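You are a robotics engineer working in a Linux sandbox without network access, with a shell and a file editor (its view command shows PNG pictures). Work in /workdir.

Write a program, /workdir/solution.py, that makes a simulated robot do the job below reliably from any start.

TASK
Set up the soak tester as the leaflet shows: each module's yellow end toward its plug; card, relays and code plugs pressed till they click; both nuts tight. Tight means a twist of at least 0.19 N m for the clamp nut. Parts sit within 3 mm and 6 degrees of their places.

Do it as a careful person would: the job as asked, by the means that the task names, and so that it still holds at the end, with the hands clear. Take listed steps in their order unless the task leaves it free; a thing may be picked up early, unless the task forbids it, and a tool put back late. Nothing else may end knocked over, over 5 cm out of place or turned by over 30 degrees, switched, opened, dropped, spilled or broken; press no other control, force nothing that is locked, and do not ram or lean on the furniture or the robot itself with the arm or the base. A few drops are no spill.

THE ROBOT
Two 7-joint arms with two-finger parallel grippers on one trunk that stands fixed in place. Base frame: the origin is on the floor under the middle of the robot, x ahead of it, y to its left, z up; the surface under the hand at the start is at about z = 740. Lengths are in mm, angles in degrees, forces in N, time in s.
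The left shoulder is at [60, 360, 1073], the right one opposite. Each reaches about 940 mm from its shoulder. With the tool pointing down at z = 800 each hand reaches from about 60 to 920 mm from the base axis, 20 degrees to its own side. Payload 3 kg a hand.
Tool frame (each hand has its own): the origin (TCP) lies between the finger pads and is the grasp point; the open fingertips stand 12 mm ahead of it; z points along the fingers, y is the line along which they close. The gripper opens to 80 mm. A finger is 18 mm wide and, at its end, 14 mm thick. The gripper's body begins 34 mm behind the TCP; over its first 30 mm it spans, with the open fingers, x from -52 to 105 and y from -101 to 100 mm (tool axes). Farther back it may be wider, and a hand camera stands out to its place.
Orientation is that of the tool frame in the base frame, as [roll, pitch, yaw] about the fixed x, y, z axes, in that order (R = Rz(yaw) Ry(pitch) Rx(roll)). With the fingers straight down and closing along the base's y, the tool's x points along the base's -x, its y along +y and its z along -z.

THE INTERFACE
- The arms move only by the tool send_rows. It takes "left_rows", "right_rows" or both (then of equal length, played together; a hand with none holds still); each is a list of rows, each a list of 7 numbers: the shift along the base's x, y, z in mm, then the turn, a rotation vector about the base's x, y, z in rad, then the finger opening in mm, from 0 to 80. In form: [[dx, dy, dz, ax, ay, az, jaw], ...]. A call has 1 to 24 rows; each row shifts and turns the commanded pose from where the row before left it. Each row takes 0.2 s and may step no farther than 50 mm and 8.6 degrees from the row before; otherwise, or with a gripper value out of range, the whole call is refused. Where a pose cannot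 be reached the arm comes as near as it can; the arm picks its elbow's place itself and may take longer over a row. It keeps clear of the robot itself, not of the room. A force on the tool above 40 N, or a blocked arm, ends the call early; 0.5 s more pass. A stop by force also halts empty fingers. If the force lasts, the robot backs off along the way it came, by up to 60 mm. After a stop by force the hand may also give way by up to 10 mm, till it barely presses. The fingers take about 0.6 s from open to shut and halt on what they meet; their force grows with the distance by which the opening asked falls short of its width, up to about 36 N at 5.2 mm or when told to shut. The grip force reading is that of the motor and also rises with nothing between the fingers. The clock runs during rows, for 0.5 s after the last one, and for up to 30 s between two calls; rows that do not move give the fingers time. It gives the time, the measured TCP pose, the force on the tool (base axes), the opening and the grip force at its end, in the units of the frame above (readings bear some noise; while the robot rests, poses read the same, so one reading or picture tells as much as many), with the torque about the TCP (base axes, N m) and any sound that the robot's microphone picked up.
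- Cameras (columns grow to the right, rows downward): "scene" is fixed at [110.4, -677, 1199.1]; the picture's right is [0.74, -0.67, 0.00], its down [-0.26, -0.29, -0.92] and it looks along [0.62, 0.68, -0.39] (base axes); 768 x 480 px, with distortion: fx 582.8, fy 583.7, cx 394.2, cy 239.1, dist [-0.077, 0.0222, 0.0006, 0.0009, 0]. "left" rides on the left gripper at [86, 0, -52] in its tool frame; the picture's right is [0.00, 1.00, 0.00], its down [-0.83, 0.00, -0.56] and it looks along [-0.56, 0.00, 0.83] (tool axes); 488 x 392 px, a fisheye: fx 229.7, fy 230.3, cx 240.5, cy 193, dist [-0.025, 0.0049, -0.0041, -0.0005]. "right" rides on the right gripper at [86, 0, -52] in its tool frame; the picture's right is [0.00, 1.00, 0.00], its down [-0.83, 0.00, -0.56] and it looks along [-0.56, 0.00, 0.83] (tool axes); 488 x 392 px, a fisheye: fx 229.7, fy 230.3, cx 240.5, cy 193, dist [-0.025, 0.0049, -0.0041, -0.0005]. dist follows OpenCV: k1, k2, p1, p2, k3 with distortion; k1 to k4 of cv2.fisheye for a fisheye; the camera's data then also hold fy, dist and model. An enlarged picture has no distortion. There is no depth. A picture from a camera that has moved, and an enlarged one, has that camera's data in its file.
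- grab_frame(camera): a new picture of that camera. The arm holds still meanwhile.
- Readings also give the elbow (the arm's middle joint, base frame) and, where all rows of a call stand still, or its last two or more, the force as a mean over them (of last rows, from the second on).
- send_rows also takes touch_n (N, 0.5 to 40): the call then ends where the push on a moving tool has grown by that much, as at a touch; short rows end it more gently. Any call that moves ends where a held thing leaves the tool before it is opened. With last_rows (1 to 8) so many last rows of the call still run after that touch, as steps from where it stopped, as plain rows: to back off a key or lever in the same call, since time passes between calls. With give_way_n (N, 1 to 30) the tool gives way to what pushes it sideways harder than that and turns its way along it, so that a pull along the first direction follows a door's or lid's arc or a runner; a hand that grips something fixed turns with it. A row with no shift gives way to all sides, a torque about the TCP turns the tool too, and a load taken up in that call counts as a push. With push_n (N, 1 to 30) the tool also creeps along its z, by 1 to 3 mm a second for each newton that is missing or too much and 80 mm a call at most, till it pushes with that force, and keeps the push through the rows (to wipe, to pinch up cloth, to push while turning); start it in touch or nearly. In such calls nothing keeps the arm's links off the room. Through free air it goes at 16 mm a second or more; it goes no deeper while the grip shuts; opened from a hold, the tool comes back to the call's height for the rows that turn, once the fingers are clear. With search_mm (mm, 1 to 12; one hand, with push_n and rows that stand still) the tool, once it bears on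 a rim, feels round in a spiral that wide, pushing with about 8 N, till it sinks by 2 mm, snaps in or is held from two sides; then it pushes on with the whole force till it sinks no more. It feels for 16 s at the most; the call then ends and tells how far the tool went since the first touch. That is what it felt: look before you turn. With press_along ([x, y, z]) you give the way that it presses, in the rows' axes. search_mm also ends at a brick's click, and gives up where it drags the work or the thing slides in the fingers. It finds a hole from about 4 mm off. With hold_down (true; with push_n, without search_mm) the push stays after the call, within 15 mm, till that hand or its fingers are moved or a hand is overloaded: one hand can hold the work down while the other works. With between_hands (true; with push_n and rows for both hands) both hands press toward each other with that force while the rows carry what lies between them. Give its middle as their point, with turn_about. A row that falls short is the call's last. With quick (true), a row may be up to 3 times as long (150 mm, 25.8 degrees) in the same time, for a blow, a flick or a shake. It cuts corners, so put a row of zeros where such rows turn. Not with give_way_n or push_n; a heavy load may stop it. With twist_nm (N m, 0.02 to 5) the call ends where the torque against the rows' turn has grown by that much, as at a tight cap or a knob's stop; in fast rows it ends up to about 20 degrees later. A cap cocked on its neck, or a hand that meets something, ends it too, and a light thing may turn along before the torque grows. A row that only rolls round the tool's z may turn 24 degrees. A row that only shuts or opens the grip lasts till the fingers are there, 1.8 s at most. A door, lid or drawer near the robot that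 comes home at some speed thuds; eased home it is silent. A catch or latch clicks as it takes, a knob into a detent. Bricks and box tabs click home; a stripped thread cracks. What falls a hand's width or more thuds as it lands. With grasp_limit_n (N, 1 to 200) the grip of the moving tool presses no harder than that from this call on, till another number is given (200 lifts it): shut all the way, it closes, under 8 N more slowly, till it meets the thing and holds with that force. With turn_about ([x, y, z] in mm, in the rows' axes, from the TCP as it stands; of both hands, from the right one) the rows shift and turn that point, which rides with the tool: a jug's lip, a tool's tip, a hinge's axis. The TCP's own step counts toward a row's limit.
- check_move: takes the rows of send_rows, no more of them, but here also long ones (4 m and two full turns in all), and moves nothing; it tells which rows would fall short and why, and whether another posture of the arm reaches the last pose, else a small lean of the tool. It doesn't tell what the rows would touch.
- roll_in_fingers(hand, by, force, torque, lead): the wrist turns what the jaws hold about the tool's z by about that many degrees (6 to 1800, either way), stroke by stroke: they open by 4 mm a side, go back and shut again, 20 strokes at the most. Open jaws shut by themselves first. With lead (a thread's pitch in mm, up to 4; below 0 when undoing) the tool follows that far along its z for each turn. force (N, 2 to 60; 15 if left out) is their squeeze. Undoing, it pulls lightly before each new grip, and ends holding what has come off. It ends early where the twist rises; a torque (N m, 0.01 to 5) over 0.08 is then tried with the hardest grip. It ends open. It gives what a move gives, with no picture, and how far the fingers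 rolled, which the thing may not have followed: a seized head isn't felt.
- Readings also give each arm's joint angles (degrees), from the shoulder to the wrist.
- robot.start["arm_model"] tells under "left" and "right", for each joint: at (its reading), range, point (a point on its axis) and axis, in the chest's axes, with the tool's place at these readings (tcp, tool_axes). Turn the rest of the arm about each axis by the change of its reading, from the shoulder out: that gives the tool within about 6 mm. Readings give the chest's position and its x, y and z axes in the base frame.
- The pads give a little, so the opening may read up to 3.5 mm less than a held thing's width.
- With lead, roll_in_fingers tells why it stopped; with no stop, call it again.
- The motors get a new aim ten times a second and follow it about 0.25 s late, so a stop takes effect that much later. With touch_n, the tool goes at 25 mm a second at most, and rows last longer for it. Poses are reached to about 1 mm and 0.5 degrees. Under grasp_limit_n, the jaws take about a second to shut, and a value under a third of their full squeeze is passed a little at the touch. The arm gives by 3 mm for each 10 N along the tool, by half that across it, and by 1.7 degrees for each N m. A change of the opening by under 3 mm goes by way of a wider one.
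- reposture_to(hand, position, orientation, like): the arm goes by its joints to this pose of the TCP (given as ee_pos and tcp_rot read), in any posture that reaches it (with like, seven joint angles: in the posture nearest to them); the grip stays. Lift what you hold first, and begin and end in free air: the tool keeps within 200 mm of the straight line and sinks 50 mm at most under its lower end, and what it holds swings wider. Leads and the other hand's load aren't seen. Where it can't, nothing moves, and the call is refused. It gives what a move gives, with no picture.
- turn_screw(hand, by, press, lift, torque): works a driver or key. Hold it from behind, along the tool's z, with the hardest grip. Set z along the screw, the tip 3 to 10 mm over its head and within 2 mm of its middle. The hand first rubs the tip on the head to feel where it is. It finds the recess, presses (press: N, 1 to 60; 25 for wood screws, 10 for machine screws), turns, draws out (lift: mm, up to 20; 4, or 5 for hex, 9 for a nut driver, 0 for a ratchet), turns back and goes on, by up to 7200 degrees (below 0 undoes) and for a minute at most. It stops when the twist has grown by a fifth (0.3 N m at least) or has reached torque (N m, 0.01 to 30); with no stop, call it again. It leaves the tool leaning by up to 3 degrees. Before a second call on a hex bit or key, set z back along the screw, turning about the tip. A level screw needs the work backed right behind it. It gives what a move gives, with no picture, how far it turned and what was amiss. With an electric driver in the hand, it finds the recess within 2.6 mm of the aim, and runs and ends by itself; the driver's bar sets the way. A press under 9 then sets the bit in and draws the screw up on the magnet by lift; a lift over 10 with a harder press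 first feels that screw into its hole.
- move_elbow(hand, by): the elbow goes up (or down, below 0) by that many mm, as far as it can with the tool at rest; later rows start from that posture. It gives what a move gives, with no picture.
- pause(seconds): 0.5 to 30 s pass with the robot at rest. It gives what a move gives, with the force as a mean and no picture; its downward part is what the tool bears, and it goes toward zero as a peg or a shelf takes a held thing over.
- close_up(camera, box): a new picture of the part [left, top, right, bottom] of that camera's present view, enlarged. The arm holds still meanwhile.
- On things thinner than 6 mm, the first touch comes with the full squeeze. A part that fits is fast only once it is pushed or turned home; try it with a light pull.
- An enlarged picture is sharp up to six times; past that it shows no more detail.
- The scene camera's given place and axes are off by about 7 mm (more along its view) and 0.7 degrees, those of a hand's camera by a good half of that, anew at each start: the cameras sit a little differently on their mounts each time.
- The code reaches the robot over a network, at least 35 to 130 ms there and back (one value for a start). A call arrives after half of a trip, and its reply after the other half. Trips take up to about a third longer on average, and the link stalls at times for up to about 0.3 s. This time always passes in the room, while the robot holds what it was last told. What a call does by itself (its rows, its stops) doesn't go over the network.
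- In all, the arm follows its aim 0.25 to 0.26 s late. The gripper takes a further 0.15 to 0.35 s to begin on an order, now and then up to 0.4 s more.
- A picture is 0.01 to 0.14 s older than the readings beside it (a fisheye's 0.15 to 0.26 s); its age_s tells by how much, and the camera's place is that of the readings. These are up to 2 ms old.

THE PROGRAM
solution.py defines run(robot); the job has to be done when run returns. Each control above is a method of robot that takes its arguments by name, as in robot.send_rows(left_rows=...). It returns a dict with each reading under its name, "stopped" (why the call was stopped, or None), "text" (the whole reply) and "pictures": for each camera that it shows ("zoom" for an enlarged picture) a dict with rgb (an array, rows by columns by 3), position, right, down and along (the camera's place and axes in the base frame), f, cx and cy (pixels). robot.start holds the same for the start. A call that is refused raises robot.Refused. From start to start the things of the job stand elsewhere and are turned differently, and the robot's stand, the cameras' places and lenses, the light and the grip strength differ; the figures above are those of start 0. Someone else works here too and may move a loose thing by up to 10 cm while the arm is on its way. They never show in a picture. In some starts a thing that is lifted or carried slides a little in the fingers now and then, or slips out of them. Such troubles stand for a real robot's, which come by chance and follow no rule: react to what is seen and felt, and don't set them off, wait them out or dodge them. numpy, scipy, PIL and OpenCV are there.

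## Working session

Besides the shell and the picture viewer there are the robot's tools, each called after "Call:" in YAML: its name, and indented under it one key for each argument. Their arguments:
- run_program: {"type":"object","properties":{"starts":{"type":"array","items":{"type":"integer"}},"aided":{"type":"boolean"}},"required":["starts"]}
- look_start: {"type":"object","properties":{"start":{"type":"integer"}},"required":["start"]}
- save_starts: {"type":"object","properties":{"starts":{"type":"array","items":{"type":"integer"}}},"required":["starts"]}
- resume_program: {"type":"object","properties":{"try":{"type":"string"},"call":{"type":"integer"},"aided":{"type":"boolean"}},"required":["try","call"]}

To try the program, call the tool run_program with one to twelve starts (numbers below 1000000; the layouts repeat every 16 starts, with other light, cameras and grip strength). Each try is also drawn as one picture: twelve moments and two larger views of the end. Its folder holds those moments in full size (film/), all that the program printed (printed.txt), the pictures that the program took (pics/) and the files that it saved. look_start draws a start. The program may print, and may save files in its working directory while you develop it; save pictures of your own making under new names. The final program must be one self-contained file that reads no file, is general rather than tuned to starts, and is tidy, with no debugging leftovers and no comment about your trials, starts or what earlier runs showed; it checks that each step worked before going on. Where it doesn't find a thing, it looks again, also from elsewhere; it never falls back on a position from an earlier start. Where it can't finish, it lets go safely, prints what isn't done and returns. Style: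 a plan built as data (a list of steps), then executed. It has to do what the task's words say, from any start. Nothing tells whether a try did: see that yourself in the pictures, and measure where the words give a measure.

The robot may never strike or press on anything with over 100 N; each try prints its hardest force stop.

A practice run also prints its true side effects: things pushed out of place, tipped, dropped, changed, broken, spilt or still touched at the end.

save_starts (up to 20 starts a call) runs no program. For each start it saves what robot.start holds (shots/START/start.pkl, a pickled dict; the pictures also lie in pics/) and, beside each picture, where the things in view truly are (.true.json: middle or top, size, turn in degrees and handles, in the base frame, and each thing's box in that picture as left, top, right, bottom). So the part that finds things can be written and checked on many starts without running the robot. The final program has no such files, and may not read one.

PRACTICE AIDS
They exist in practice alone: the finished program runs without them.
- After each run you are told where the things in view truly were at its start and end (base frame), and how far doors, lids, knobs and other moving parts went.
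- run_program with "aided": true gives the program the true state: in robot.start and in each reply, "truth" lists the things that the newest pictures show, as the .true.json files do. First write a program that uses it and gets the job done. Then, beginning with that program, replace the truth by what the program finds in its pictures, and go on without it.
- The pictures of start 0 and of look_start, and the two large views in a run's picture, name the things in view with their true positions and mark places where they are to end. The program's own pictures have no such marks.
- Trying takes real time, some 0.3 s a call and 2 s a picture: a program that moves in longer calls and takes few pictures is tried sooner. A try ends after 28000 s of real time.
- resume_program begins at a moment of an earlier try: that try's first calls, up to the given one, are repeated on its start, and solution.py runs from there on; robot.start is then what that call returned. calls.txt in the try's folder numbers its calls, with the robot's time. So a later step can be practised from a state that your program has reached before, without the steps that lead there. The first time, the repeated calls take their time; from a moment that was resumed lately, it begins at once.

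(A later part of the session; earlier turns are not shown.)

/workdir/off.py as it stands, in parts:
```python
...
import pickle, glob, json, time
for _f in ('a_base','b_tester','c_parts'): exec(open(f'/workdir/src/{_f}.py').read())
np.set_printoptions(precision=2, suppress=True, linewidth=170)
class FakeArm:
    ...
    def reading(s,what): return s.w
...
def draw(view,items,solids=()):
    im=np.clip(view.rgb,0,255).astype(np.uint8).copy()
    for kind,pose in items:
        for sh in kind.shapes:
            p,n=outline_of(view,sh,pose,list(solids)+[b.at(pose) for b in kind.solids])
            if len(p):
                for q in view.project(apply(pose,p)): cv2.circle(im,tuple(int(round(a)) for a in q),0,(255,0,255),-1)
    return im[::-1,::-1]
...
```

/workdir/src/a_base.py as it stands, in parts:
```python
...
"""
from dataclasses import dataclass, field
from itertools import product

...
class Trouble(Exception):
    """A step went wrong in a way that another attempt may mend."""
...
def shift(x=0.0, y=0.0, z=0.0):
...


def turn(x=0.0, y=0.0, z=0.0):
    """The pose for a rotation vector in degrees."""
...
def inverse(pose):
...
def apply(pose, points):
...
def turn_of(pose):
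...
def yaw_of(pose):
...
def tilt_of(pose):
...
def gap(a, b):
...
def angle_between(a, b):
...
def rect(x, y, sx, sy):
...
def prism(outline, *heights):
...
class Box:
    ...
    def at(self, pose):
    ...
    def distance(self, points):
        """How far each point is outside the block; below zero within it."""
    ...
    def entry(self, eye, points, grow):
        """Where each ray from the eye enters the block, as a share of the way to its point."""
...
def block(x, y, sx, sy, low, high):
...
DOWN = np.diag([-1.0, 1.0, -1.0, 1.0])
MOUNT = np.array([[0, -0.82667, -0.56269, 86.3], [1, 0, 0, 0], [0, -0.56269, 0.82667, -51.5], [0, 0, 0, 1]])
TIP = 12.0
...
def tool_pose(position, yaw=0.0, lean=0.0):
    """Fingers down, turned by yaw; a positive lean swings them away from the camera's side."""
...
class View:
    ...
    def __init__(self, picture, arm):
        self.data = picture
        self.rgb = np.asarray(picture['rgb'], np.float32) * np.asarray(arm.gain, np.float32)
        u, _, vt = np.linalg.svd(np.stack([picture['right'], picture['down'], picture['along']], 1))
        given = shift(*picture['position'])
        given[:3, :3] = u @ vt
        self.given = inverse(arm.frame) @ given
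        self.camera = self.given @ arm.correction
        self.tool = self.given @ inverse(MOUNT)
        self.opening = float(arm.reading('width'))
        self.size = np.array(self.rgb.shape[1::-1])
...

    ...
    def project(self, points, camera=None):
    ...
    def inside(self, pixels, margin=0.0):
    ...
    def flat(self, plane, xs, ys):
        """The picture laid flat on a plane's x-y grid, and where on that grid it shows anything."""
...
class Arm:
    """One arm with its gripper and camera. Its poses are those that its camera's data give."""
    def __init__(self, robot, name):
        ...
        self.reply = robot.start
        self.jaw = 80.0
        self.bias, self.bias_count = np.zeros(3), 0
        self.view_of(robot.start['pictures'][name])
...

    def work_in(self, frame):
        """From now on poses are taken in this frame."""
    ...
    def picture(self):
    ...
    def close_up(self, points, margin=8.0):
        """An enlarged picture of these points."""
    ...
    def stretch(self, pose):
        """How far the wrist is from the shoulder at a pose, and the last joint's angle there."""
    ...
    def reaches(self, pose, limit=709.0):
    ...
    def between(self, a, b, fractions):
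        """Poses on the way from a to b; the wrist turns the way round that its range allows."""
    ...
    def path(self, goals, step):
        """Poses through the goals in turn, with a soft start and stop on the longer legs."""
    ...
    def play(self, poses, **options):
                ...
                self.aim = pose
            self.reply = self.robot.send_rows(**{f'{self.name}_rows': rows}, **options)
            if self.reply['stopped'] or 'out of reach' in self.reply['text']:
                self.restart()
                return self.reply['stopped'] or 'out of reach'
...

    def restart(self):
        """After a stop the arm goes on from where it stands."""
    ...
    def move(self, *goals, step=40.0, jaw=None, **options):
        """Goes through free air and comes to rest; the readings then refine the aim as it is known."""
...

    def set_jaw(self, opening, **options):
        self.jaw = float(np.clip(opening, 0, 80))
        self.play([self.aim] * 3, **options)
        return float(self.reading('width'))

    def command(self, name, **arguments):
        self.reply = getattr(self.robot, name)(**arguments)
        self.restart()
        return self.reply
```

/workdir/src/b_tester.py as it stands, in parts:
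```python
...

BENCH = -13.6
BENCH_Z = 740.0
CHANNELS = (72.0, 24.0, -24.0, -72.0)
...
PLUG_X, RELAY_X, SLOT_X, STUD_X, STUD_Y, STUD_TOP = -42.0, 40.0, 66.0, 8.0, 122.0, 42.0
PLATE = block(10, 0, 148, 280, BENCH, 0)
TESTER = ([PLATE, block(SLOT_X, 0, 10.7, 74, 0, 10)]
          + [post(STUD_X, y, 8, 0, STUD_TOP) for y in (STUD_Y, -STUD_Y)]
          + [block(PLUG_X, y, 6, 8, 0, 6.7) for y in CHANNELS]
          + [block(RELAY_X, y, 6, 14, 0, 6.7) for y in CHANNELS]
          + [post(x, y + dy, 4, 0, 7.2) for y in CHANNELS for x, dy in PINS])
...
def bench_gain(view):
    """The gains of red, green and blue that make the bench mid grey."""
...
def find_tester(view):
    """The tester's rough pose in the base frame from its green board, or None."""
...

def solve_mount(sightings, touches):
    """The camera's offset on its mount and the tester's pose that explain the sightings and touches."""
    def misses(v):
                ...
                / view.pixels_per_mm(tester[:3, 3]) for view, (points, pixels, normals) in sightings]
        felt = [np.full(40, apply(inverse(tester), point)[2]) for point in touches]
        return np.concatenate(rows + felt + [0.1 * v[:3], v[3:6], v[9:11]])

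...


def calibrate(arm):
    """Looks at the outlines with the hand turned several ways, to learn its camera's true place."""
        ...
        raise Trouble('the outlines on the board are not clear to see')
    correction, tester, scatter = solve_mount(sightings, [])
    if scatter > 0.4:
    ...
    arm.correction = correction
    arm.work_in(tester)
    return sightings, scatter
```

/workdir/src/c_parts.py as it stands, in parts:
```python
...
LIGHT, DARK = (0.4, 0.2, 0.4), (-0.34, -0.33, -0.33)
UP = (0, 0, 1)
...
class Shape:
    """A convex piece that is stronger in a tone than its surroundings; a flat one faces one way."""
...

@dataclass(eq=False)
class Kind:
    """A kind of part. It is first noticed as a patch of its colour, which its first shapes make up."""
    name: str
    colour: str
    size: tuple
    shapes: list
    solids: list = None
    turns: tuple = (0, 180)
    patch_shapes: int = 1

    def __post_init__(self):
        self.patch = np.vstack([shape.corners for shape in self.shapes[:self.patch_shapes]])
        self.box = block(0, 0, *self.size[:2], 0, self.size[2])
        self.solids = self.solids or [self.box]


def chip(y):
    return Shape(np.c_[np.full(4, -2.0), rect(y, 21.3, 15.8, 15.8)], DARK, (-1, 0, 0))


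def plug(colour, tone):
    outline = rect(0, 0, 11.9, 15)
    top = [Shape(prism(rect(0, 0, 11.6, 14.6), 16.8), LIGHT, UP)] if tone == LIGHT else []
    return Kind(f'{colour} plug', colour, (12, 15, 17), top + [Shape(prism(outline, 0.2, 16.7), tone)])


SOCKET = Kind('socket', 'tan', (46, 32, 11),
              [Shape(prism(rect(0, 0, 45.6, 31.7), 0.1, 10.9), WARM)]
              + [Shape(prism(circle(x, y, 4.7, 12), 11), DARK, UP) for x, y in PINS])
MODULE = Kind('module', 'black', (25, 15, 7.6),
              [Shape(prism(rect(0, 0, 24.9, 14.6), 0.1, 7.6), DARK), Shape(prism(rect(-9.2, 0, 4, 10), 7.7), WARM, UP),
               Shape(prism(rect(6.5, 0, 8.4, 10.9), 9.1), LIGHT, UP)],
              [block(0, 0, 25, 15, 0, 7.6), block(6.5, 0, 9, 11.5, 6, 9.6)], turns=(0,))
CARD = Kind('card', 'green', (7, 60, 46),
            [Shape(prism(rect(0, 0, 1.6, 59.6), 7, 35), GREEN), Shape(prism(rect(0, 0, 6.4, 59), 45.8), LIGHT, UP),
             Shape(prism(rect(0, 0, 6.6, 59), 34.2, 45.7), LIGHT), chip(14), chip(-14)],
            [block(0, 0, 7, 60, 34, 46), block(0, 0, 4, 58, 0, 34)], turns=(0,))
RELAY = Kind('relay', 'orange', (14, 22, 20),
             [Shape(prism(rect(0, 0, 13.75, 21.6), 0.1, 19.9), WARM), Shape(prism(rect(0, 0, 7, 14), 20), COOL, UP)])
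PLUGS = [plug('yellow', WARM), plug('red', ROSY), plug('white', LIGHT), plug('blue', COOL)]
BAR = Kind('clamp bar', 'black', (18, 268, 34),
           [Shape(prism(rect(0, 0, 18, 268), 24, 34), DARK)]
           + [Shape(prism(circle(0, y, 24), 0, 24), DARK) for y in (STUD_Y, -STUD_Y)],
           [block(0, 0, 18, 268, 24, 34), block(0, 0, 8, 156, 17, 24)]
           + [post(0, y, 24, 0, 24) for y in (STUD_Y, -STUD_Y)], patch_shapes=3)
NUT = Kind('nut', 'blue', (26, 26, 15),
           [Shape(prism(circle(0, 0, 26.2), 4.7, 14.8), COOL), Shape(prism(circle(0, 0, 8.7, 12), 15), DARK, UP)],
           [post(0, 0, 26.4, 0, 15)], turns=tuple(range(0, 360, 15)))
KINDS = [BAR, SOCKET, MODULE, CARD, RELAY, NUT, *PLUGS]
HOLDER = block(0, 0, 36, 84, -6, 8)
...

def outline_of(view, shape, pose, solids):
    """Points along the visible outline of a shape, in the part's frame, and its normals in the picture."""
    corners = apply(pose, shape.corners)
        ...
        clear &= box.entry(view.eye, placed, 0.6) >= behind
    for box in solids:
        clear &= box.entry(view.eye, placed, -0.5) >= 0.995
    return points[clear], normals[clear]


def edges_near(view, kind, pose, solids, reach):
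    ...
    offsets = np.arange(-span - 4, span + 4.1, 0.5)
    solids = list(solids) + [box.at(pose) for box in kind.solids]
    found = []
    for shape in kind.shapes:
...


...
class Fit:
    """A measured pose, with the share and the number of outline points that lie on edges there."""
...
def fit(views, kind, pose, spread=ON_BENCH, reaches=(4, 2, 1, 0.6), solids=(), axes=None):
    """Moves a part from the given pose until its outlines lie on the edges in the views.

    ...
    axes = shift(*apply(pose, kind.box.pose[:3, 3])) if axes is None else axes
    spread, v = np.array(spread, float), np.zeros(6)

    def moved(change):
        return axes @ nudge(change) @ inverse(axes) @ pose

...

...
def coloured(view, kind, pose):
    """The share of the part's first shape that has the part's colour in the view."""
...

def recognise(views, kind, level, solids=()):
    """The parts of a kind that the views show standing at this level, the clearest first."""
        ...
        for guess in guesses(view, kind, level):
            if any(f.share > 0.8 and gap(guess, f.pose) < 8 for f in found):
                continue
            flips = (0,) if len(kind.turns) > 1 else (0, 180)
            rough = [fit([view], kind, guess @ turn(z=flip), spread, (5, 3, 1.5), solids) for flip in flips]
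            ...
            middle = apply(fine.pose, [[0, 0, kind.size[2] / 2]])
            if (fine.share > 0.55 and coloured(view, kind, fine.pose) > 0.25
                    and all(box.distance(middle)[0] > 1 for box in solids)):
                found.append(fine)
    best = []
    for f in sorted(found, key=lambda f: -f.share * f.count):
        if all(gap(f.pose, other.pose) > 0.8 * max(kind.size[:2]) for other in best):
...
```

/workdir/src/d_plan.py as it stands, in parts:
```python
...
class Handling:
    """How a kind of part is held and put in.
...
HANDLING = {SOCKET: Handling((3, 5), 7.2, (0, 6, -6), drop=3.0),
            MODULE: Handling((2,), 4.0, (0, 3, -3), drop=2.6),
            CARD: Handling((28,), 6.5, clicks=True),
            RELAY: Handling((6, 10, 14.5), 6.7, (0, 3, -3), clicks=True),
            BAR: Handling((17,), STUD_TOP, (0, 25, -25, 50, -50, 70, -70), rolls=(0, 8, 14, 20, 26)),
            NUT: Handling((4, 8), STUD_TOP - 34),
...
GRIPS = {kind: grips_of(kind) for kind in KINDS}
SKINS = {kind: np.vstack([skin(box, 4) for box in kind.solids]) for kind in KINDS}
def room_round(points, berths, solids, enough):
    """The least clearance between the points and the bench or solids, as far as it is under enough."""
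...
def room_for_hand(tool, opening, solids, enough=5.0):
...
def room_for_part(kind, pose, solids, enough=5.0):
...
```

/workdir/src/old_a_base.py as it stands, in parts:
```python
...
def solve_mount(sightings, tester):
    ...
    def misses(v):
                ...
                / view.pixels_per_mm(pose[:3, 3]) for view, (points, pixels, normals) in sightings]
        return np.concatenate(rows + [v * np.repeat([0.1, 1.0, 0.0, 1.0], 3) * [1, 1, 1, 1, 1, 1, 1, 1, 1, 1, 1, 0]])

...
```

View /workdir/pics/a.png

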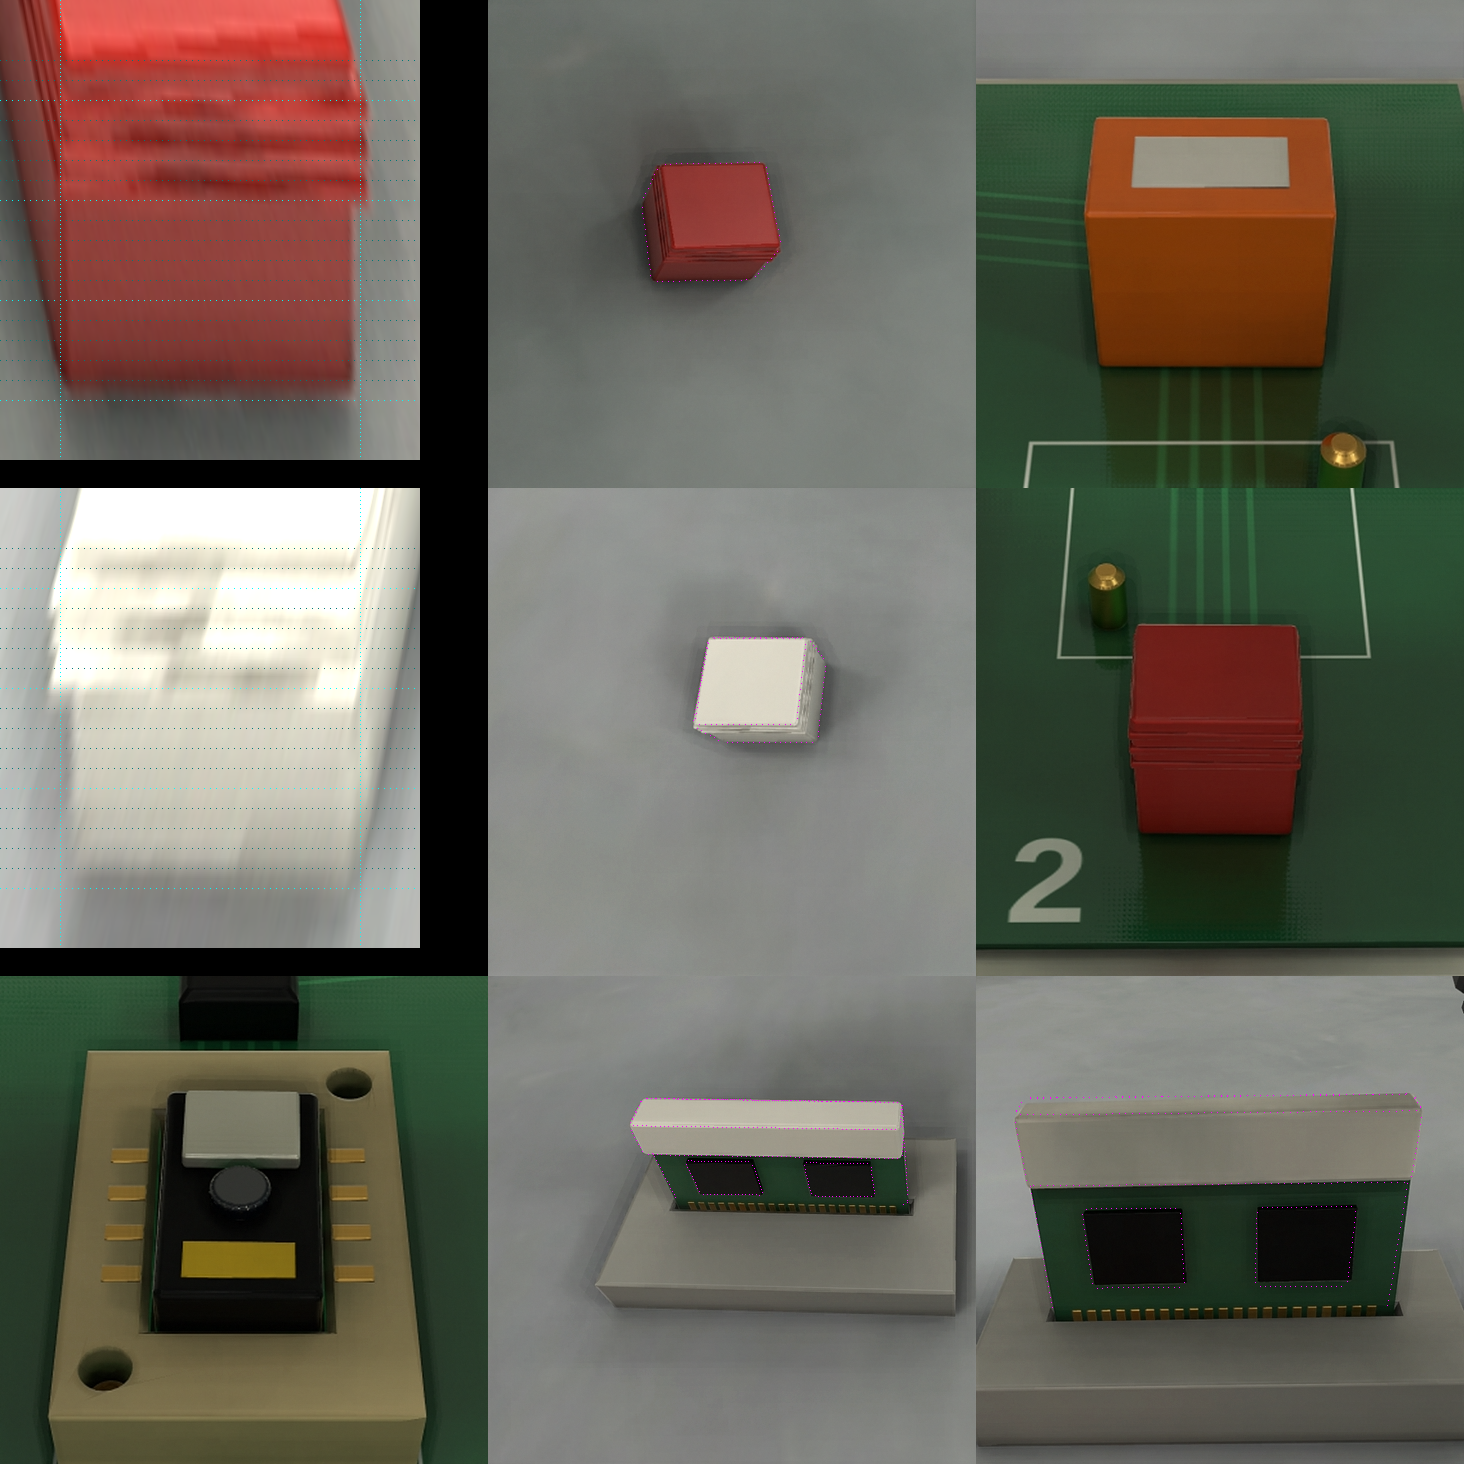

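```bash
cd /workdir && python - <<'EOF'
s=open('src/a_base.py').read()
s=s.replace('''        self.jaw = 80.0
        self.bias,''','''        self.jaw, self.overhang, self.heard = 80.0, 0.0, ''
        self.bias,''')
s=s.replace('''            self.reply = self.robot.send_rows(**{f'{self.name}_rows': rows}, **options)
''','''            self.reply = self.robot.send_rows(**{f'{self.name}_rows': rows}, **options)
            self.heard += str(self.reply.get('heard', ''))
''')
s=s.replace('''    def set_jaw(self, opening, **options):
        self.jaw = float(np.clip(opening, 0, 80))
        self.play([self.aim] * 3, **options)
        return float(self.reading('width'))
''','''    def creep(self, goal, **options):
        """A short, slow move that also makes up for what the last one fell short."""
        self.restart()
        self.move(goal, step=2, **options)

    def feel(self, depth, force, step=1.0):
        """Goes straight down by depth, or until the push has grown by force. Tells whether it did."""
        n = int(np.ceil(max(depth, step) / step))
        stopped = self.play([shift(z=-depth * (k + 1) / n) @ self.aim for k in range(n)], touch_n=force)
        if stopped and 'as much as was asked' not in stopped:
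            raise Trouble(f'the {self.name} arm was stopped: {stopped}')
        return bool(stopped)

    def set_jaw(self, opening, **options):
        self.jaw = float(np.clip(opening, 0, 80))
        self.play([self.aim] * 5, **options)
        return float(self.reading('width'))
''')
s=s.replace('''        self.reply = getattr(self.robot, name)(**arguments)
''','''        self.reply = getattr(self.robot, name)(hand=self.name, **arguments)
        self.heard += str(self.reply.get('heard', ''))
''')
open('src/a_base.py','w').write(s)

s=open('src/b_tester.py').read()
s=s.replace("BENCH = -13.6","BENCH = -13.8")
s=s.replace('''def solve_mount(sightings, touches):
    """The camera's offset on its mount and the tester's pose that explain the sightings and touches."""''','''def solve_mount(sightings):
    """The camera's offset on its mount and the tester's pose that explain all the sightings."""''')
s=s.replace('''        felt = [np.full(40, apply(inverse(tester), point)[2]) for point in touches]
        return np.concatenate(rows + felt + [''','''        return np.concatenate(rows + [''').replace("solve_mount(sightings, [])","solve_mount(sightings)")
s=s.replace('''    arm.work_in(tester)
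    return sightings, scatter
''','''    arm.work_in(tester)
    log(arm.name, arm.frame[:3, 3], turn_of(arm.frame), arm.correction[:3, 3], turn_of(arm.correction), round(scatter, 2))  #DBG


def gauge_fingers(arm):
    """Touches a bare spot of the board, to learn how far the fingertips reach past where they seem."""
    spot = tool_pose([PLUG_X, 48 * arm.side, TIP + 4])
    arm.move(shift(z=55) @ spot, jaw=0)
    arm.move(spot, step=15)
    if not arm.feel(9, 2.5, step=0.4):
        raise Trouble('the board is not where it was seen')
    arm.overhang = arm.pose[2, 3] - TIP
    arm.move(shift(z=60) @ spot, step=20)
    log('overhang', round(arm.overhang, 2))  #DBG


def find_leaflet(views):
    """A leaning wall on the line along which the leaflet stands on the bench, or None."""
    xs, ys = np.arange(110, 330, 2.0), np.arange(-450, 550, 4.0)
    points = []
    for view in views:
        rgb, seen = view.flat(shift(z=BENCH), xs, ys)
        white = cv2.morphologyEx(((rgb.min(2) > 126) & seen).astype(np.uint8), cv2.MORPH_OPEN, np.ones((4, 3), np.uint8))
        points += [(xs[column.argmax()], y) for y, column in zip(ys, white.T) if column.any()]
    if len(points) < 25:
        return None
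    points, best = np.array(points), (0, None, None)
    for yaw in np.arange(-25, 25.1, 0.5):
        local = apply(turn(z=-yaw), prism(points, 0))
        near = np.abs(local[:, :1] - np.arange(110, 330, 2.0)) < 3.5
        on_line = local[near[:, near.sum(0).argmax()]]
        best = max(best, (len(on_line), yaw, on_line), key=lambda b: b[0])
    count, yaw, on_line = best
    if count < 25:
        return None
    low, high = np.percentile(on_line[:, 1], [2, 98])
    foot = turn(z=yaw) @ shift(np.median(on_line[:, 0]), (low + high) / 2, BENCH) @ turn(y=15)
    return block(20, 0, 40, high - low + 50, 0, 230).at(foot)
''')
open('src/b_tester.py','w').write(s)

s=open('src/c_parts.py').read()
s=s.replace('''    outline = rect(0, 0, 11.9, 15)
    top = [Shape(prism(rect(0, 0, 11.6, 14.6), 16.8), LIGHT, UP)] if tone == LIGHT else []
    return Kind(f'{colour} plug', colour, (12, 15, 17), top + [Shape(prism(outline, 0.2, 16.7), tone)])''','''    top = [Shape(prism(rect(0, 0, 11.2, 14.2), 16.9), LIGHT, UP)] if tone == LIGHT else []
    body = [Shape(prism(rect(0, 0, 11.2, 14.2), 0.1, 16.9), tone), Shape(prism(rect(0, 0, 12, 15), 10.8, 15.7), tone)]
    return Kind(f'{colour} plug', colour, (12, 15, 17), top + body)''')
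s=s.replace('''def outline_of(view, shape, pose, solids):
    """Points along the visible outline of a shape, in the part's frame, and its normals in the picture."""''','''def within(pixels, corners):
    """Which pixels lie inside the convex hull of the corners."""
    ring = cv2.convexHull(corners.astype(np.float32))[:, 0]
    normals = (np.roll(ring, -1, axis=0) - ring)[:, ::-1] * [1, -1]
    return np.all(pixels @ normals.T < (ring * normals).sum(1), axis=1)


def outline_of(view, kind, shape, pose, solids):
    """Points along the visible outline of a shape, in the part's frame, and its normals in the picture."""''')
s=s.replace('''    for box in solids:
        clear &= box.entry(view.eye, placed, -0.5) >= 0.995
''','''    for box in [*solids, *(own.at(pose) for own in kind.solids)]:
        clear &= box.entry(view.eye, placed, -0.5) >= 0.995
    for other in kind.shapes:
        if other is not shape and other.tone == shape.tone and not (other.facing or shape.facing):
            clear &= ~within(seen, view.project(apply(pose, other.corners)))
''')
s=s.replace('''    solids = list(solids) + [box.at(pose) for box in kind.solids]
''','')
s=s.replace("outline_of(view, shape, pose, solids)","outline_of(view, kind, shape, pose, solids)")
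s=s.replace('''    spread, v = np.array(spread, float), np.zeros(6)
''','''    spread, v = np.array(spread, float), np.zeros(6)
    solids = [box for box in solids if box.distance(axes[None, :3, 3])[0] < max(kind.size) / 2 + 60]
''')
s=s.replace('''            if any(f.share > 0.8 and gap(guess, f.pose) < 8 for f in found):
                continue
''','''            whole = kind is BAR or view.inside(view.project(apply(guess, kind.box.corners())), 3).all()
            if not whole or any(f.share > 0.8 and gap(guess, f.pose) < 8 for f in found):
                continue
''').replace("fine.share > 0.55","fine.share > 0.62")
open('src/c_parts.py','w').write(s)
s=open('off.py').read()
s=s.replace("outline_of(view,sh,pose,list(solids)+[b.at(pose) for b in kind.solids])","outline_of(view,kind,sh,pose,solids)")
s=s.replace("for _f in ('a_base','b_tester','c_parts')","log=print\nfor _f in ('a_base','b_tester','c_parts','d_plan')")
open('off.py','w').write(s)

s=open('src/d_plan.py').read()
s=s.replace("MODULE: Handling((2,), 4.0, (0, 3, -3), drop=2.6)","MODULE: Handling((2.2,), 4.0, (0, 3, -3), drop=2.6)")
s+='''

@dataclass(eq=False)
class Part:
    kind: Kind
    pose: np.ndarray
    seated: bool = False


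@dataclass
class Leg:
    """One carry: the arm takes the part at its start pose with a grip and brings it to the goal."""
    cost: float
    arm: Arm
    part: Part
    grip: Grip
    start: np.ndarray
    goal: np.ndarray
    final: bool


def stance(arm, kind, grip, pose, solids, at_seat):
    """The cost of holding a part at a pose with this grip, and the best of the part's like turns."""
    best = (np.inf, None)
    lift, play = (HANDLING[kind].drop, 4) if at_seat else (0, 7)
    for yaw in kind.turns:
        turned = pose @ turn(z=yaw)
        tool = turned @ grip.tool
        if arm.reaches(tool):
            cost = (max(arm.stretch(tool)[0] - 700, 0) / 6) ** 2 + (yaw_of(tool @ DOWN) / 80) ** 2
            if cost < best[0]:
                room = room_for_hand(shift(z=lift) @ tool, grip.width + play, solids)
                if room >= 0.5 and cost + 6 / room - 1.2 < best[0]:
                    best = (cost + 6 / room - 1.2, turned)
    return best


def best_leg(arms, part, goal, solids, final, bound):
    """The cheapest carry of a part to a goal, if one costs less than the bound."""
    best = None
    for grip, arm in product(GRIPS[part.kind], arms):
        if grip.cost >= bound:
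            break
        if final and (grip.roll or part.kind is NUT and tilt_of(grip.tool @ DOWN) > 0.1):
            continue
        if not any(arm.reaches(goal @ turn(z=yaw) @ grip.tool) for yaw in part.kind.turns[:2]):
            continue
        taking, start = stance(arm, part.kind, grip, part.pose, solids, False)
        if grip.cost + taking < bound:
            putting, end = stance(arm, part.kind, grip, goal, solids, final)
            if grip.cost + taking + putting < bound:
                bound = grip.cost + taking + putting
                best = Leg(bound, arm, part, grip, start, end, final)
    return best


def free_spots(kind, solids, near):
    """A few places on the bench in front of the tester with room for the part, the handiest first."""
    spots = []
    for x, y in product(range(-190, -100, 20), range(-180, 181, 20)):
        pose = shift(x, y, BENCH)
        room = room_round(prism(apply(pose, SKINS[kind][::7])[:, :2], 0), -np.full(len(SKINS[kind][::7]), 40.0), [], 0)
        points = apply(pose, SKINS[kind][::5])
        room = min(box.distance(points).min() for box in solids)
        if room > 12:
            spots.append((np.hypot(x - near[0], y - near[1]) / 12 - min(room, 42), pose))
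    chosen = []
    for _, pose in sorted(spots, key=lambda spot: spot[0]):
        if len(chosen) < 4 and all(gap(pose, other) > 55 for other in chosen):
            chosen.append(pose)
    return chosen
'''
s=s.replace("        room = room_round(prism(apply(pose, SKINS[kind][::7])[:, :2], 0), -np.full(len(SKINS[kind][::7]), 40.0), [], 0)\n","")
open('src/d_plan.py','w').write(s)
EOF
cat > src/e_cell.py <<'EOF'


# ---------------------------------------------------------------- the work

@dataclass
class Step:
    name: str
    kind: Kind
    seat: np.ndarray


PLAN = ([Step(f'socket {n}', SOCKET, shift(0, y)) for n, y in enumerate(CHANNELS, 1)]
        + [Step(f'module {n}', MODULE, shift(0, y, 7)) for n, y in enumerate(CHANNELS, 1)]
        + [Step('card', CARD, shift(SLOT_X, 0, 2.5))]
        + [Step(f'relay {n}', RELAY, shift(RELAY_X, y)) for n, y in enumerate(CHANNELS, 1)]
        + [Step(kind.name, kind, shift(PLUG_X, y)) for kind, y in zip(PLUGS, CHANNELS)]
        + [Step('clamp bar', BAR, shift(STUD_X))]
        + [Step('left nut', NUT, shift(STUD_X, STUD_Y, 34)), Step('right nut', NUT, shift(STUD_X, -STUD_Y, 34))])

HAND_OVER_COST = 14.0
SEARCH = ((0, 0), (1.1, 0), (-1.1, 0), (0, 0.9), (0, -0.9), (2.2, 0), (-2.2, 0),
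          (1.2, 1.1), (-1.2, -1.1), (1.2, -1.1), (-1.2, 1.1), (3.3, 0), (-3.3, 0))
NUT_TORQUE = 0.3
SURVEYS = (((-100, 130, 226), (-100, 330, 226)),
           ((-60, 50, 200), (-60, 240, 200), (-70, 440, 200)),
           ((-140, 90, 260), (-140, 390, 260)))


@dataclass
class Load:
    """A part in the fingers: its pose in the tool's frame, and how it looked there at first."""
    leg: Leg
    held: np.ndarray
    looked: np.ndarray
    width: float


class Cell:
    """The two arms and what is known of the things on the bench."""

    def __init__(self, robot):
        self.arms = [Arm(robot, 'left'), Arm(robot, 'right')]
        self.parts, self.holder, self.leaflet = [], [], []
        self.busy, self.load = None, None

    def solids(self, without=None):
        return (TESTER + self.holder + self.leaflet
                + [box.at(part.pose) for part in self.parts if part is not without for box in part.kind.solids])

    def loose(self, kind):
        return [part for part in self.parts if part.kind is kind and not part.seated]

    def wanted(self, kind):
        return sum(step.kind is kind for step in PLAN) - sum(p.kind is kind and p.seated for p in self.parts)

    # ---- moving about

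    def park(self, arm):
        goal = inverse(arm.frame) @ tool_pose([480, 470 * arm.side, 1020])
        arm.move(shift(z=max(0, goal[2, 3] - 160 - arm.aim[2, 3])) @ arm.aim, goal, step=45)

    def use(self, arm):
        """One arm works at a time; the other waits at the side."""
        if self.busy not in (None, arm):
            self.park(self.busy)
        self.busy = arm

    def travel(self, arm, goal, jaw=None):
        """Goes up, across and down; a load is carried no higher than it has to be."""
        load = self.load
        solids = self.solids(load and load.leg.part)
        opening = load.width if load else max(arm.reading('width'), jaw or 0)
        start, berth = arm.aim, 6 if load else 20

        def clear(pose):
            return (room_for_hand(pose, opening, solids, berth + 1) > berth
                    and (not load or room_for_part(load.leg.part.kind, pose @ load.held, solids, 7) > 6))

        def way(height, corner):
            a, b = (shift(z=max(0, height - pose[2, 3])) @ pose for pose in (start, goal))
            if not corner:
                return [a, b]
            middle = arm.between(a, b, [0.5])[0]
            middle[:2, 3] = (a[0, 3], b[1, 3]) if a[0, 3] < b[0, 3] else (b[0, 3], a[1, 3])
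            return [a, middle, b]

        for height, corner in product(np.arange(min(start[2, 3], goal[2, 3]), 240, 6), (False, True)[:1 + bool(load)]):
            stops = way(height, corner)
            if all(clear(pose) for a, b in zip(stops, stops[1:]) for pose in
                   arm.between(a, b, np.linspace(0, 1, int(max(gap(a, b) / 8, angle_between(a, b) / 4)) + 2))):
                break
        else:
            stops = way(140, False)
        stops = [start, *stops, goal]
        arm.move(*(b for a, b in zip(stops, stops[1:]) if gap(a, b) > 0.1 or b is goal), step=25 if load else 40, jaw=jaw)

    # ---- looking

    def prepare(self):
        for arm in self.arms:
            self.park(arm)
        for arm in self.arms:
            self.use(arm)
            for x, y in ((680, 110), (640, 0), (680, 250), (600, 150)):
                arm.move(tool_pose([x, y * arm.side, 980]))
                arm.gain = bench_gain(arm.picture())
                tester = find_tester(arm.picture())
                if tester is not None:
                    break
            else:
                raise Trouble('the tester is not to be seen')
            arm.work_in(tester)
            calibrate(arm)
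            gauge_fingers(arm)

    def survey(self, round_number=0):
        """Looks the bench over with both hands and notes the loose parts anew."""
        seen, wide = [], []
        for arm in sorted(self.arms, key=lambda a: a is not self.busy):
            self.use(arm)
            zooms = []
            for x, y, z in SURVEYS[round_number % len(SURVEYS)]:
                self.travel(arm, tool_pose([x, y * arm.side, z]), jaw=80)
                wide.append(arm.picture())
                zooms += [arm.close_up(prism(rect(middle, y * arm.side, depth, 270), BENCH), 0)
                          for middle, depth in ((-140, 200), (60, 240))]
            seen.append((zooms, wide[-len(zooms) // 2:]))
        self.leaflet = self.leaflet or [box for box in [find_leaflet(wide)] if box]
        self.parts = [part for part in self.parts if part.seated]
        for kind in KINDS:
            level = BENCH + (6 if kind is CARD else 0)
            solids = [PLATE] + [box.at(part.pose) for part in self.parts for box in part.kind.solids]
            found = [f for zooms, whole in seen if self.wanted(kind)
                     for f in recognise(zooms + whole * (kind is BAR), kind, level, solids + self.holder * (kind is not CARD))]
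            for f in distinct(found, kind)[:self.wanted(kind)]:
                self.parts.append(Part(kind, f.pose))
                if kind is CARD:
                    self.holder = [HOLDER.at(shift(*f.pose[:3, 3]) @ turn(z=yaw_of(f.pose)))]
        log('survey', round_number, {k.name: self.wanted(k) - len(self.loose(k)) for k in KINDS if self.wanted(k) != len(self.loose(k))}, [b.pose[:2, 3] for b in self.leaflet])  #DBG

    def viewpoints(self, arm, kind, pose, hover, solids):
        """Two poses over the hover pose from which the part is seen from well apart."""
        corners = apply(pose, kind.box.corners())
        axes, rays = turn(z=yaw_of(hover @ DOWN)), []
        for ahead, aside, up in product((-20, 10, 40, 70), (0, 50, -50), np.array([35, 70]) + 0.4 * max(kind.size)):
            tool = shift(*apply(axes, [ahead, aside, up])) @ hover
            lens = arm.lens(tool)
            if (arm.reaches(tool) and lens.inside(lens.project(corners), 12).all()
                    and room_for_hand(tool, 80, solids, 16) > 15):
                ray = lens.eye - corners.mean(0)
                rays.append((tool, ray / np.linalg.norm(ray)))
        if len(rays) < 2:
            return [shift(z=up) @ hover for up in (90, 45)]
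        last = (hover @ MOUNT)[:3, 3] - corners.mean(0)
        last /= np.linalg.norm(last)
        a, b = min(combinations(rays, 2), key=lambda p: max(p[0][1] @ p[1][1], p[0][1] @ last, p[1][1] @ last)
                   - 0.05 * max(p[0][1][2], p[1][1][2]))
        return sorted((a[0], b[0]), key=lambda tool: -tool[2, 3])

    def measure(self, views, part, pose, reaches):
        """The pose of a part that lies about, from close views."""
        kind = part.kind
        lean = 3 if kind is CARD else 0.15
        found = fit(views, kind, pose, (6, 6, 1, lean, lean, 0.01 if kind is NUT else 15), reaches, self.solids(part))
        log('  seen', len(views), (found.pose - pose)[:3, 3], round(found.share, 2), 'z', round(found.pose[2, 3], 1))  #DBG
        if found.share < 0.55 or coloured(views[0], kind, found.pose) < 0.2:
            raise Trouble(f'the {kind.name} is not where it was')
        return found.pose

    def look_in_hand(self, view, part, held):
        """The part's pose in the tool's frame as one view shows it."""
        axes = view.tool @ shift(*apply(held, part.kind.box.pose[:3, 3]) * (part.kind is not BAR))
        found = fit([view], part.kind, view.tool @ held, (2, 0.5, 2, 1, 6, 1), (4, 2, 1, 0.6, 0.4), self.solids(part), axes)
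        return Fit(inverse(view.tool) @ found.pose, found.share, found.count)

    # ---- choosing the way

    def choose(self, step):
        """The next carry toward a seat: straight there, or to a spot where a better grip can be had."""
        best, bound = None, np.inf
        for part in self.loose(step.kind):
            leg = best_leg(self.arms, part, step.seat, self.solids(part), True, bound)
            best, bound = (leg, leg.cost) if leg else (best, bound)
        if step.kind is CARD or bound < HAND_OVER_COST:
            return best
        for spot in free_spots(step.kind, self.solids(), (-120, step.seat[1, 3] / 2 + 40 * (step.kind is not NUT))):
            second = best_leg(self.arms, Part(step.kind, spot), step.seat, self.solids(), True, bound - HAND_OVER_COST)
            for part in self.loose(step.kind) if second else ():
                rest = second.cost + HAND_OVER_COST
                leg = best_leg(self.arms, part, spot, self.solids(part), False, 2 * (bound - rest))
                best, bound = (leg, leg.cost / 2 + rest) if leg else (best, bound)
        return best

    # ---- taking and putting

    def take(self, leg):
        """Looks at the part from three sides, grips it and lifts it clear."""
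        arm, part, grip, pose = leg.arm, leg.part, leg.grip, leg.start
        kind, solids = part.kind, self.solids(part)
        self.use(arm)
        rise = shift(z=kind.size[2] + TIP + 14 - grip.tool[2, 3])
        first, second = self.viewpoints(arm, kind, pose, rise @ pose @ grip.tool, solids)
        self.travel(arm, first, jaw=80)
        views = [arm.close_up(apply(pose, kind.box.corners()), 14)]
        pose = self.measure(views, part, pose, (6, 3, 1.5, 0.7))
        arm.move(second, step=25)
        views.append(arm.close_up(apply(pose, kind.box.corners())))
        pose = self.measure(views, part, pose, (3, 1.5, 0.7))
        arm.move(rise @ pose @ grip.tool, step=25, jaw=grip.width + 9)
        arm.play([arm.aim] * 2)
        views.append(arm.close_up(apply(pose, kind.box.corners())))
        part.pose = pose = self.measure(views, part, pose, (1.5, 0.8, 0.5, 0.4))
        if kind is not BAR and coloured(views[-1], kind, pose) < 0.1 and kind.colour != 'white':
            raise Trouble(f'the {kind.name} is not where it was')
        arm.move(shift(z=arm.overhang) @ pose @ grip.tool, step=6, touch_n=8)
        width = arm.set_jaw(0)
        if not grip.width - 5 < width < grip.width + 2:
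            raise Trouble(f'the fingers did not close on the {kind.name}')
        view = arm.close_up(apply(pose, kind.box.corners()), 6)
        held = inverse(view.tool) @ pose
        if not grip.roll:
            centred = self.centred(kind, held)
            axes = view.tool @ shift(*apply(centred, kind.box.pose[:3, 3]) * (kind is not BAR))
            found = fit([view], kind, view.tool @ centred, (0.1, 0.4, 0.1, 0.3, 0.1, 0.5), (1.5, 0.8, 0.5), solids, axes)
            held = inverse(view.tool) @ found.pose
            log('  grip', width, apply(held, kind.box.pose[:3, 3]) - apply(centred, kind.box.pose[:3, 3]), turn_of(held @ inverse(centred)), round(found.share, 2))  #DBG
        dump('take', kind.name, views + [view], pose)  #DBG
        self.load = Load(leg, held, self.look_in_hand(view, part, held).pose, width)
        arm.move(shift(z=16 if kind is CARD else 8) @ arm.aim, step=5)

    @staticmethod
    def centred(kind, held):
        """The pose in the hand after the pads have squared the part up and brought it to their middle."""
        middle = apply(held, kind.box.pose[:3, 3])
        side = held[:3, np.abs(held[1, :3]).argmax()]
        side = side * np.sign(side[1])
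        square = turn(*np.degrees(np.cross(side, [0, 1, 0])))
        return shift(middle[0], 0, middle[2]) @ square @ shift(*-middle) @ held

    def check_load(self):
        """Makes sure that the part is still in the fingers, and notes how it has slid there."""
        load = self.load
        arm, part = load.leg.arm, load.leg.part
        if abs(arm.reading('width') - load.width) > 3:
            raise Trouble(f'the {part.kind.name} has left the fingers')
        view = arm.close_up(apply(arm.pose @ load.held, part.kind.box.corners()), 20)
        now = self.look_in_hand(view, part, load.looked)
        middle = part.kind.box.pose[:3, 3]
        slide = apply(now.pose, middle) - apply(load.looked, middle)
        ray = apply(load.looked, middle) - MOUNT[:3, 3]
        ray /= np.linalg.norm(ray)
        log('  hand', slide, 'across', round(np.cross(slide, ray)[1], 2), turn_of(now.pose @ inverse(load.looked)), round(now.share, 2), arm.reading('width'))  #DBG
        dump('hand', part.kind.name, [view], view.tool @ load.held)  #DBG
        if np.linalg.norm(np.cross(slide, ray)) > 0.6 or abs(slide @ ray) > 2.5 or angle_between(now.pose, load.looked) > 3:
            log('  SLID')  #DBG
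            load.held, load.looked = now.pose @ inverse(load.looked) @ load.held, now.pose

    def height_over(self, goal):
        return (self.load.leg.arm.pose @ self.load.held)[2, 3] - goal[2, 3]

    def let_go(self, goal):
        """Opens the fingers a little and draws the hand up."""
        load, self.load = self.load, None
        arm, part = load.leg.arm, load.leg.part
        arm.set_jaw(load.width + 5)
        part.pose = goal
        arm.move(shift(z=part.kind.size[2] + 18) @ arm.aim, step=8)

    def set_down(self, goal):
        """Stands the load on the bench."""
        load = self.load
        arm = load.leg.arm
        self.travel(arm, shift(z=9) @ goal @ inverse(load.held))
        self.check_load()
        arm.move(shift(z=4) @ goal @ inverse(load.held), step=3, touch_n=6)
        arm.feel(9, 3)
        log('  down', round(self.height_over(goal), 2))  #DBG
        self.let_go(goal)

    def guide_in(self, seat):
        """Lowers the load onto its guides, trying round about if it lands beside them."""
        load = self.load
        arm, kind = load.leg.arm, load.leg.part.kind
        how, solids = HANDLING[kind], self.solids(load.leg.part)
        self.travel(arm, shift(z=how.entry + 8) @ seat @ inverse(load.held))
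        self.check_load()
        tool = seat @ inverse(load.held)
        release = next((lift for lift in np.arange(0, how.drop, 0.25)
                        if room_for_hand(shift(z=lift - arm.overhang) @ tool, load.width + 5, solids) > 0.4), how.drop)
        for across in SEARCH:
            aim = shift(*apply(turn(z=yaw_of(tool @ DOWN)), [*across, 0])) @ tool
            for height in (5, 3.2, 1.6)[any(across):]:
                arm.creep(shift(z=how.entry + height) @ aim)
            log('  over', across, (arm.pose - aim)[:2, 3], end='')  #DBG
            arm.feel(how.entry + 1.6 - (release or -2), 10 if how.clicks else 7)
            log(' left', round(self.height_over(seat), 2), 'of', release, (arm.pose - aim)[:2, 3], arm.reading('wrist_force'), arm.heard)  #DBG
            if self.height_over(seat) < max(release + 1, how.entry - 3):
                return release
            arm.move(shift(z=how.entry + 3 - self.height_over(seat)) @ arm.aim, step=2)
        raise Trouble(f'the {kind.name} does not go in')

    def press_home(self, seat):
        arm = self.load.leg.arm
        for force in (15, 22, 30):
            if 'snap' in arm.heard or 'click' in arm.heard:
                return
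            arm.feel(self.height_over(seat) + 0.4 * force, force)
            log('  press', force, round(self.height_over(seat), 2), arm.heard)  #DBG
        if 'snap' not in arm.heard and 'click' not in arm.heard:
            raise Trouble('no click was heard')

    def tighten(self, seat):
        arm = self.load.leg.arm
        for _ in range(4):
            reply = arm.command('roll_in_fingers', by=1500, force=20, torque=NUT_TORQUE, lead=1.25)
            log('  roll', round(self.height_over(seat), 2), reply['stopped'], [l for l in reply['text'].split('\n') if not l.startswith(('left_', 'right_', 'chest'))], arm.reading('width'))  #DBG
            if 'twist' in reply['text'] or reply['stopped']:
                break
        arm.jaw = float(arm.reading('width'))
        self.load.width = arm.jaw

    def seat(self, leg):
        """Puts the load in its place and makes sure that it sits there."""
        arm, part, seat = leg.arm, leg.part, leg.goal
        arm.heard = ''
        release = self.guide_in(seat)
        if HANDLING[part.kind].clicks:
            self.press_home(seat)
        elif part.kind is NUT:
            self.tighten(seat)
        elif self.height_over(seat) > release + 1:
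            arm.feel(self.height_over(seat) - (release or -2), 12)
            log('  more', round(self.height_over(seat), 2))  #DBG
        self.let_go(seat)
        view = arm.close_up(apply(seat, part.kind.box.corners()), 15)
        found = fit([view], part.kind, seat, (1, 1, 2, 2, 2, 3), (3, 1.5, 0.8, 0.5), self.solids(part))
        log('  seated', (found.pose - seat)[:3, 3], turn_of(inverse(seat) @ found.pose), round(found.share, 2))  #DBG
        dump('seated', part.kind.name, [view], seat)  #DBG
        part.seated = True

    def recover(self):
        """After trouble: gets the hand empty and clear."""
        arm, load = self.busy, self.load
        arm.restart()
        if load and abs(arm.reading('width') - load.width) < 3:
            arm.move(shift(z=HANDLING[load.leg.part.kind].entry + 5) @ arm.aim, step=4)
            self.set_down(load.leg.part.pose)
        else:
            self.load = None
            arm.set_jaw(arm.reading('width') + 6)
            arm.move(shift(z=max(0, 90 - arm.aim[2, 3])) @ arm.aim, step=10)
            arm.picture()  #DBG

    def carry_out(self, step):
        """Does one step of the plan. Tells whether it is done."""
        surveys = 0
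        for _ in range(8):
            try:
                leg = self.choose(step)
                if leg is None:
                    raise Trouble(f'no {step.kind.name} is within reach')
                log(step.name, 'call', CALLS[0], leg.arm.name, 'final' if leg.final else f'via {leg.goal[:2, 3]}', round(leg.cost, 1), leg.start[:2, 3], round(yaw_of(leg.start)), 'grip', leg.grip.width, leg.grip.tool[:3, 3], turn_of(leg.grip.tool @ DOWN).round())  #DBG
                self.take(leg)
                if leg.final:
                    self.seat(leg)
                    return True
                self.set_down(leg.goal)
            except Trouble as trouble:
                print(f'{step.name}: {trouble}')
                log('TROUBLE call', CALLS[0], self.busy.pose[:3, 3], self.busy.heard)  #DBG
                self.recover()
                self.survey(surveys)
                surveys += 1
                if surveys > 3:  #DBG
                    break  #DBG
        return False


def run(robot):
    robot = Rec(robot)  #DBG
    cell = Cell(robot)
    cell.prepare()
    cell.survey()
    for step in PLAN:
        if not cell.carry_out(step):
            print('not done:', step.name)
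            break
    cell.park(cell.busy)
EOF
python - <<'EOF'
s=open('/workdir/src/c_parts.py').read()
a=s.index("    best = []\n    for f in sorted(found")
s=s[:a]+"    return distinct(found, kind)\n"
s=s.replace('''def recognise(views''','''def distinct(fits, kind):
    """The fits that are of different parts, the clearest first."""
    best = []
    for f in sorted(fits, key=lambda f: -f.share ** 3 * f.count):
        if all(gap(f.pose, other.pose) > 0.8 * max(kind.size[:2]) for other in best):
            best.append(f)
    return best


def recognise(views''')
open('/workdir/src/c_parts.py','w').write(s)
s=open('/workdir/src/a_base.py').read()
s=s.replace("from itertools import product","from itertools import combinations, product").replace("import dataclass, field","import dataclass")
open('/workdir/src/a_base.py','w').write(s)
EOF
cat > src/dev_rec.py <<'EOF'


# ---- development recorder
import pickle as _pk, zlib as _zl
np.set_printoptions(precision=2, suppress=True, linewidth=200)
CALLS = [0]
_LOG = open('log.txt', 'w'); _DUMP = open('dump.pkl', 'wb'); _PICS = {}
def log(*a, **k): print(*a, **k, file=_LOG, flush=True)
_print = print
def print(*a, **k):
    _print(*a, **k)
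    if 'file' not in k: _print('!!', *a, file=_LOG, flush=True)
def dump(tag, name, views, pose):
    _pk.dump((tag, name, [(v.data['call'], v.camera, v.tool, v.opening, v.gain) for v in views], pose), _DUMP); _DUMP.flush()
class Rec:
    def __init__(s, robot):
        s._r = robot; s.start = robot.start; s.Refused = robot.Refused; s._f = open('rec.pkl', 'wb'); s._save('start', {}, robot.start)
    def _save(s, name, kw, r):
        for p in r.get('pictures', {}).values(): p['call'] = CALLS[0]
        r = dict(r); r['pictures'] = {k: {**p, 'rgb': cv2.imencode('.jpg', np.asarray(p['rgb']), [cv2.IMWRITE_JPEG_QUALITY, 97, cv2.IMWRITE_JPEG_SAMPLING_FACTOR, cv2.IMWRITE_JPEG_SAMPLING_FACTOR_444])[1]} for k, p in r.get('pictures', {}).items()}
        _pk.dump((name, kw, r), s._f); s._f.flush()
    def __getattr__(s, name):
        f = getattr(s._r, name)
        def call(**kw):
            r = f(**kw); CALLS[0] += 1; s._save(name, kw, r); return r
        return call
EOF
sed -i 's/        self.data = picture$/        self.data = picture\n        self.gain = arm.gain  #DBG/' src/a_base.py
cat > build.sh <<'EOF'
#!/bin/bash
cd /workdir
if [ "$1" = final ]; then cat src/a_base.py src/b_tester.py src/c_parts.py src/d_plan.py src/e_cell.py | grep -v '#DBG' > solution.py
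else cat src/a_base.py src/dev_rec.py src/b_tester.py src/c_parts.py src/d_plan.py src/e_cell.py > solution.py; fi
python -m pyflakes solution.py 2>/dev/null; mkdir -p /tmp/chk; cd /tmp/chk; python -c "import sys; sys.path.insert(0,'/workdir'); sys.dont_write_bytecode=True; import solution"
EOF
chmod +x build.sh; ./build.sh; df -h /workdir | tail -1
cat > t.py <<'EOF'
from off import *
for n,S,th in surveys():
    b=find_leaflet([v for a in S for v in S[a][0] if v.data.get('model')=='fisheye'])
    print(n, None if b is None else (apply(b.pose,[[-20,-b.half[1]+25,-115],[-20,b.half[1]-25,-115]])[:,:2].ravel(), round(2*b.half[1]-50)), [round(f.share,2) for f in recognise([v for v in S['right'][0] if v.data.get('model')!='fisheye'],PLUGS[2],BENCH,[PLATE])])
EOF
python t.py
```

```text
/dev/vda        252G  2.1G   80G   3% /
0 (array([ 246.42, -217.16,  211.16,  185.89]), 405) [0.85]
1 (array([ 211.  , -437.68,  150.61,  189.47]), 630) [0.79]
10 (array([ 156.07, -428.2 ,  214.41,   83.81]), 515) [0.93]
12 (array([ 272.16, -347.41,  191.06,   51.25]), 407) [0.89]
15 (array([ 228.19, -229.15,  194.96,  193.12]), 424) [0.91]
2 (array([ 253.81, -232.75,  199.51,  110.11]), 347) [0.73]
3 (array([ 215.19, -100.92,  280.61,  336.88]), 443) [0.89]
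4 (array([ 271.84, -278.12,  160.96,  121.72]), 415) [0.74]
5 (array([ 164.89, -274.03,  227.45,  144.56]), 423) [0.84]
6 (array([ 214.47, -165.43,  203.4 ,  257.42]), 423) [0.88]
7 (array([ 171.12, -100.27,  194.72,  350.04]), 451) [0.76]
9 (array([ 196.08, -307.21,  166.84,  111.04]), 419) [0.84]
```

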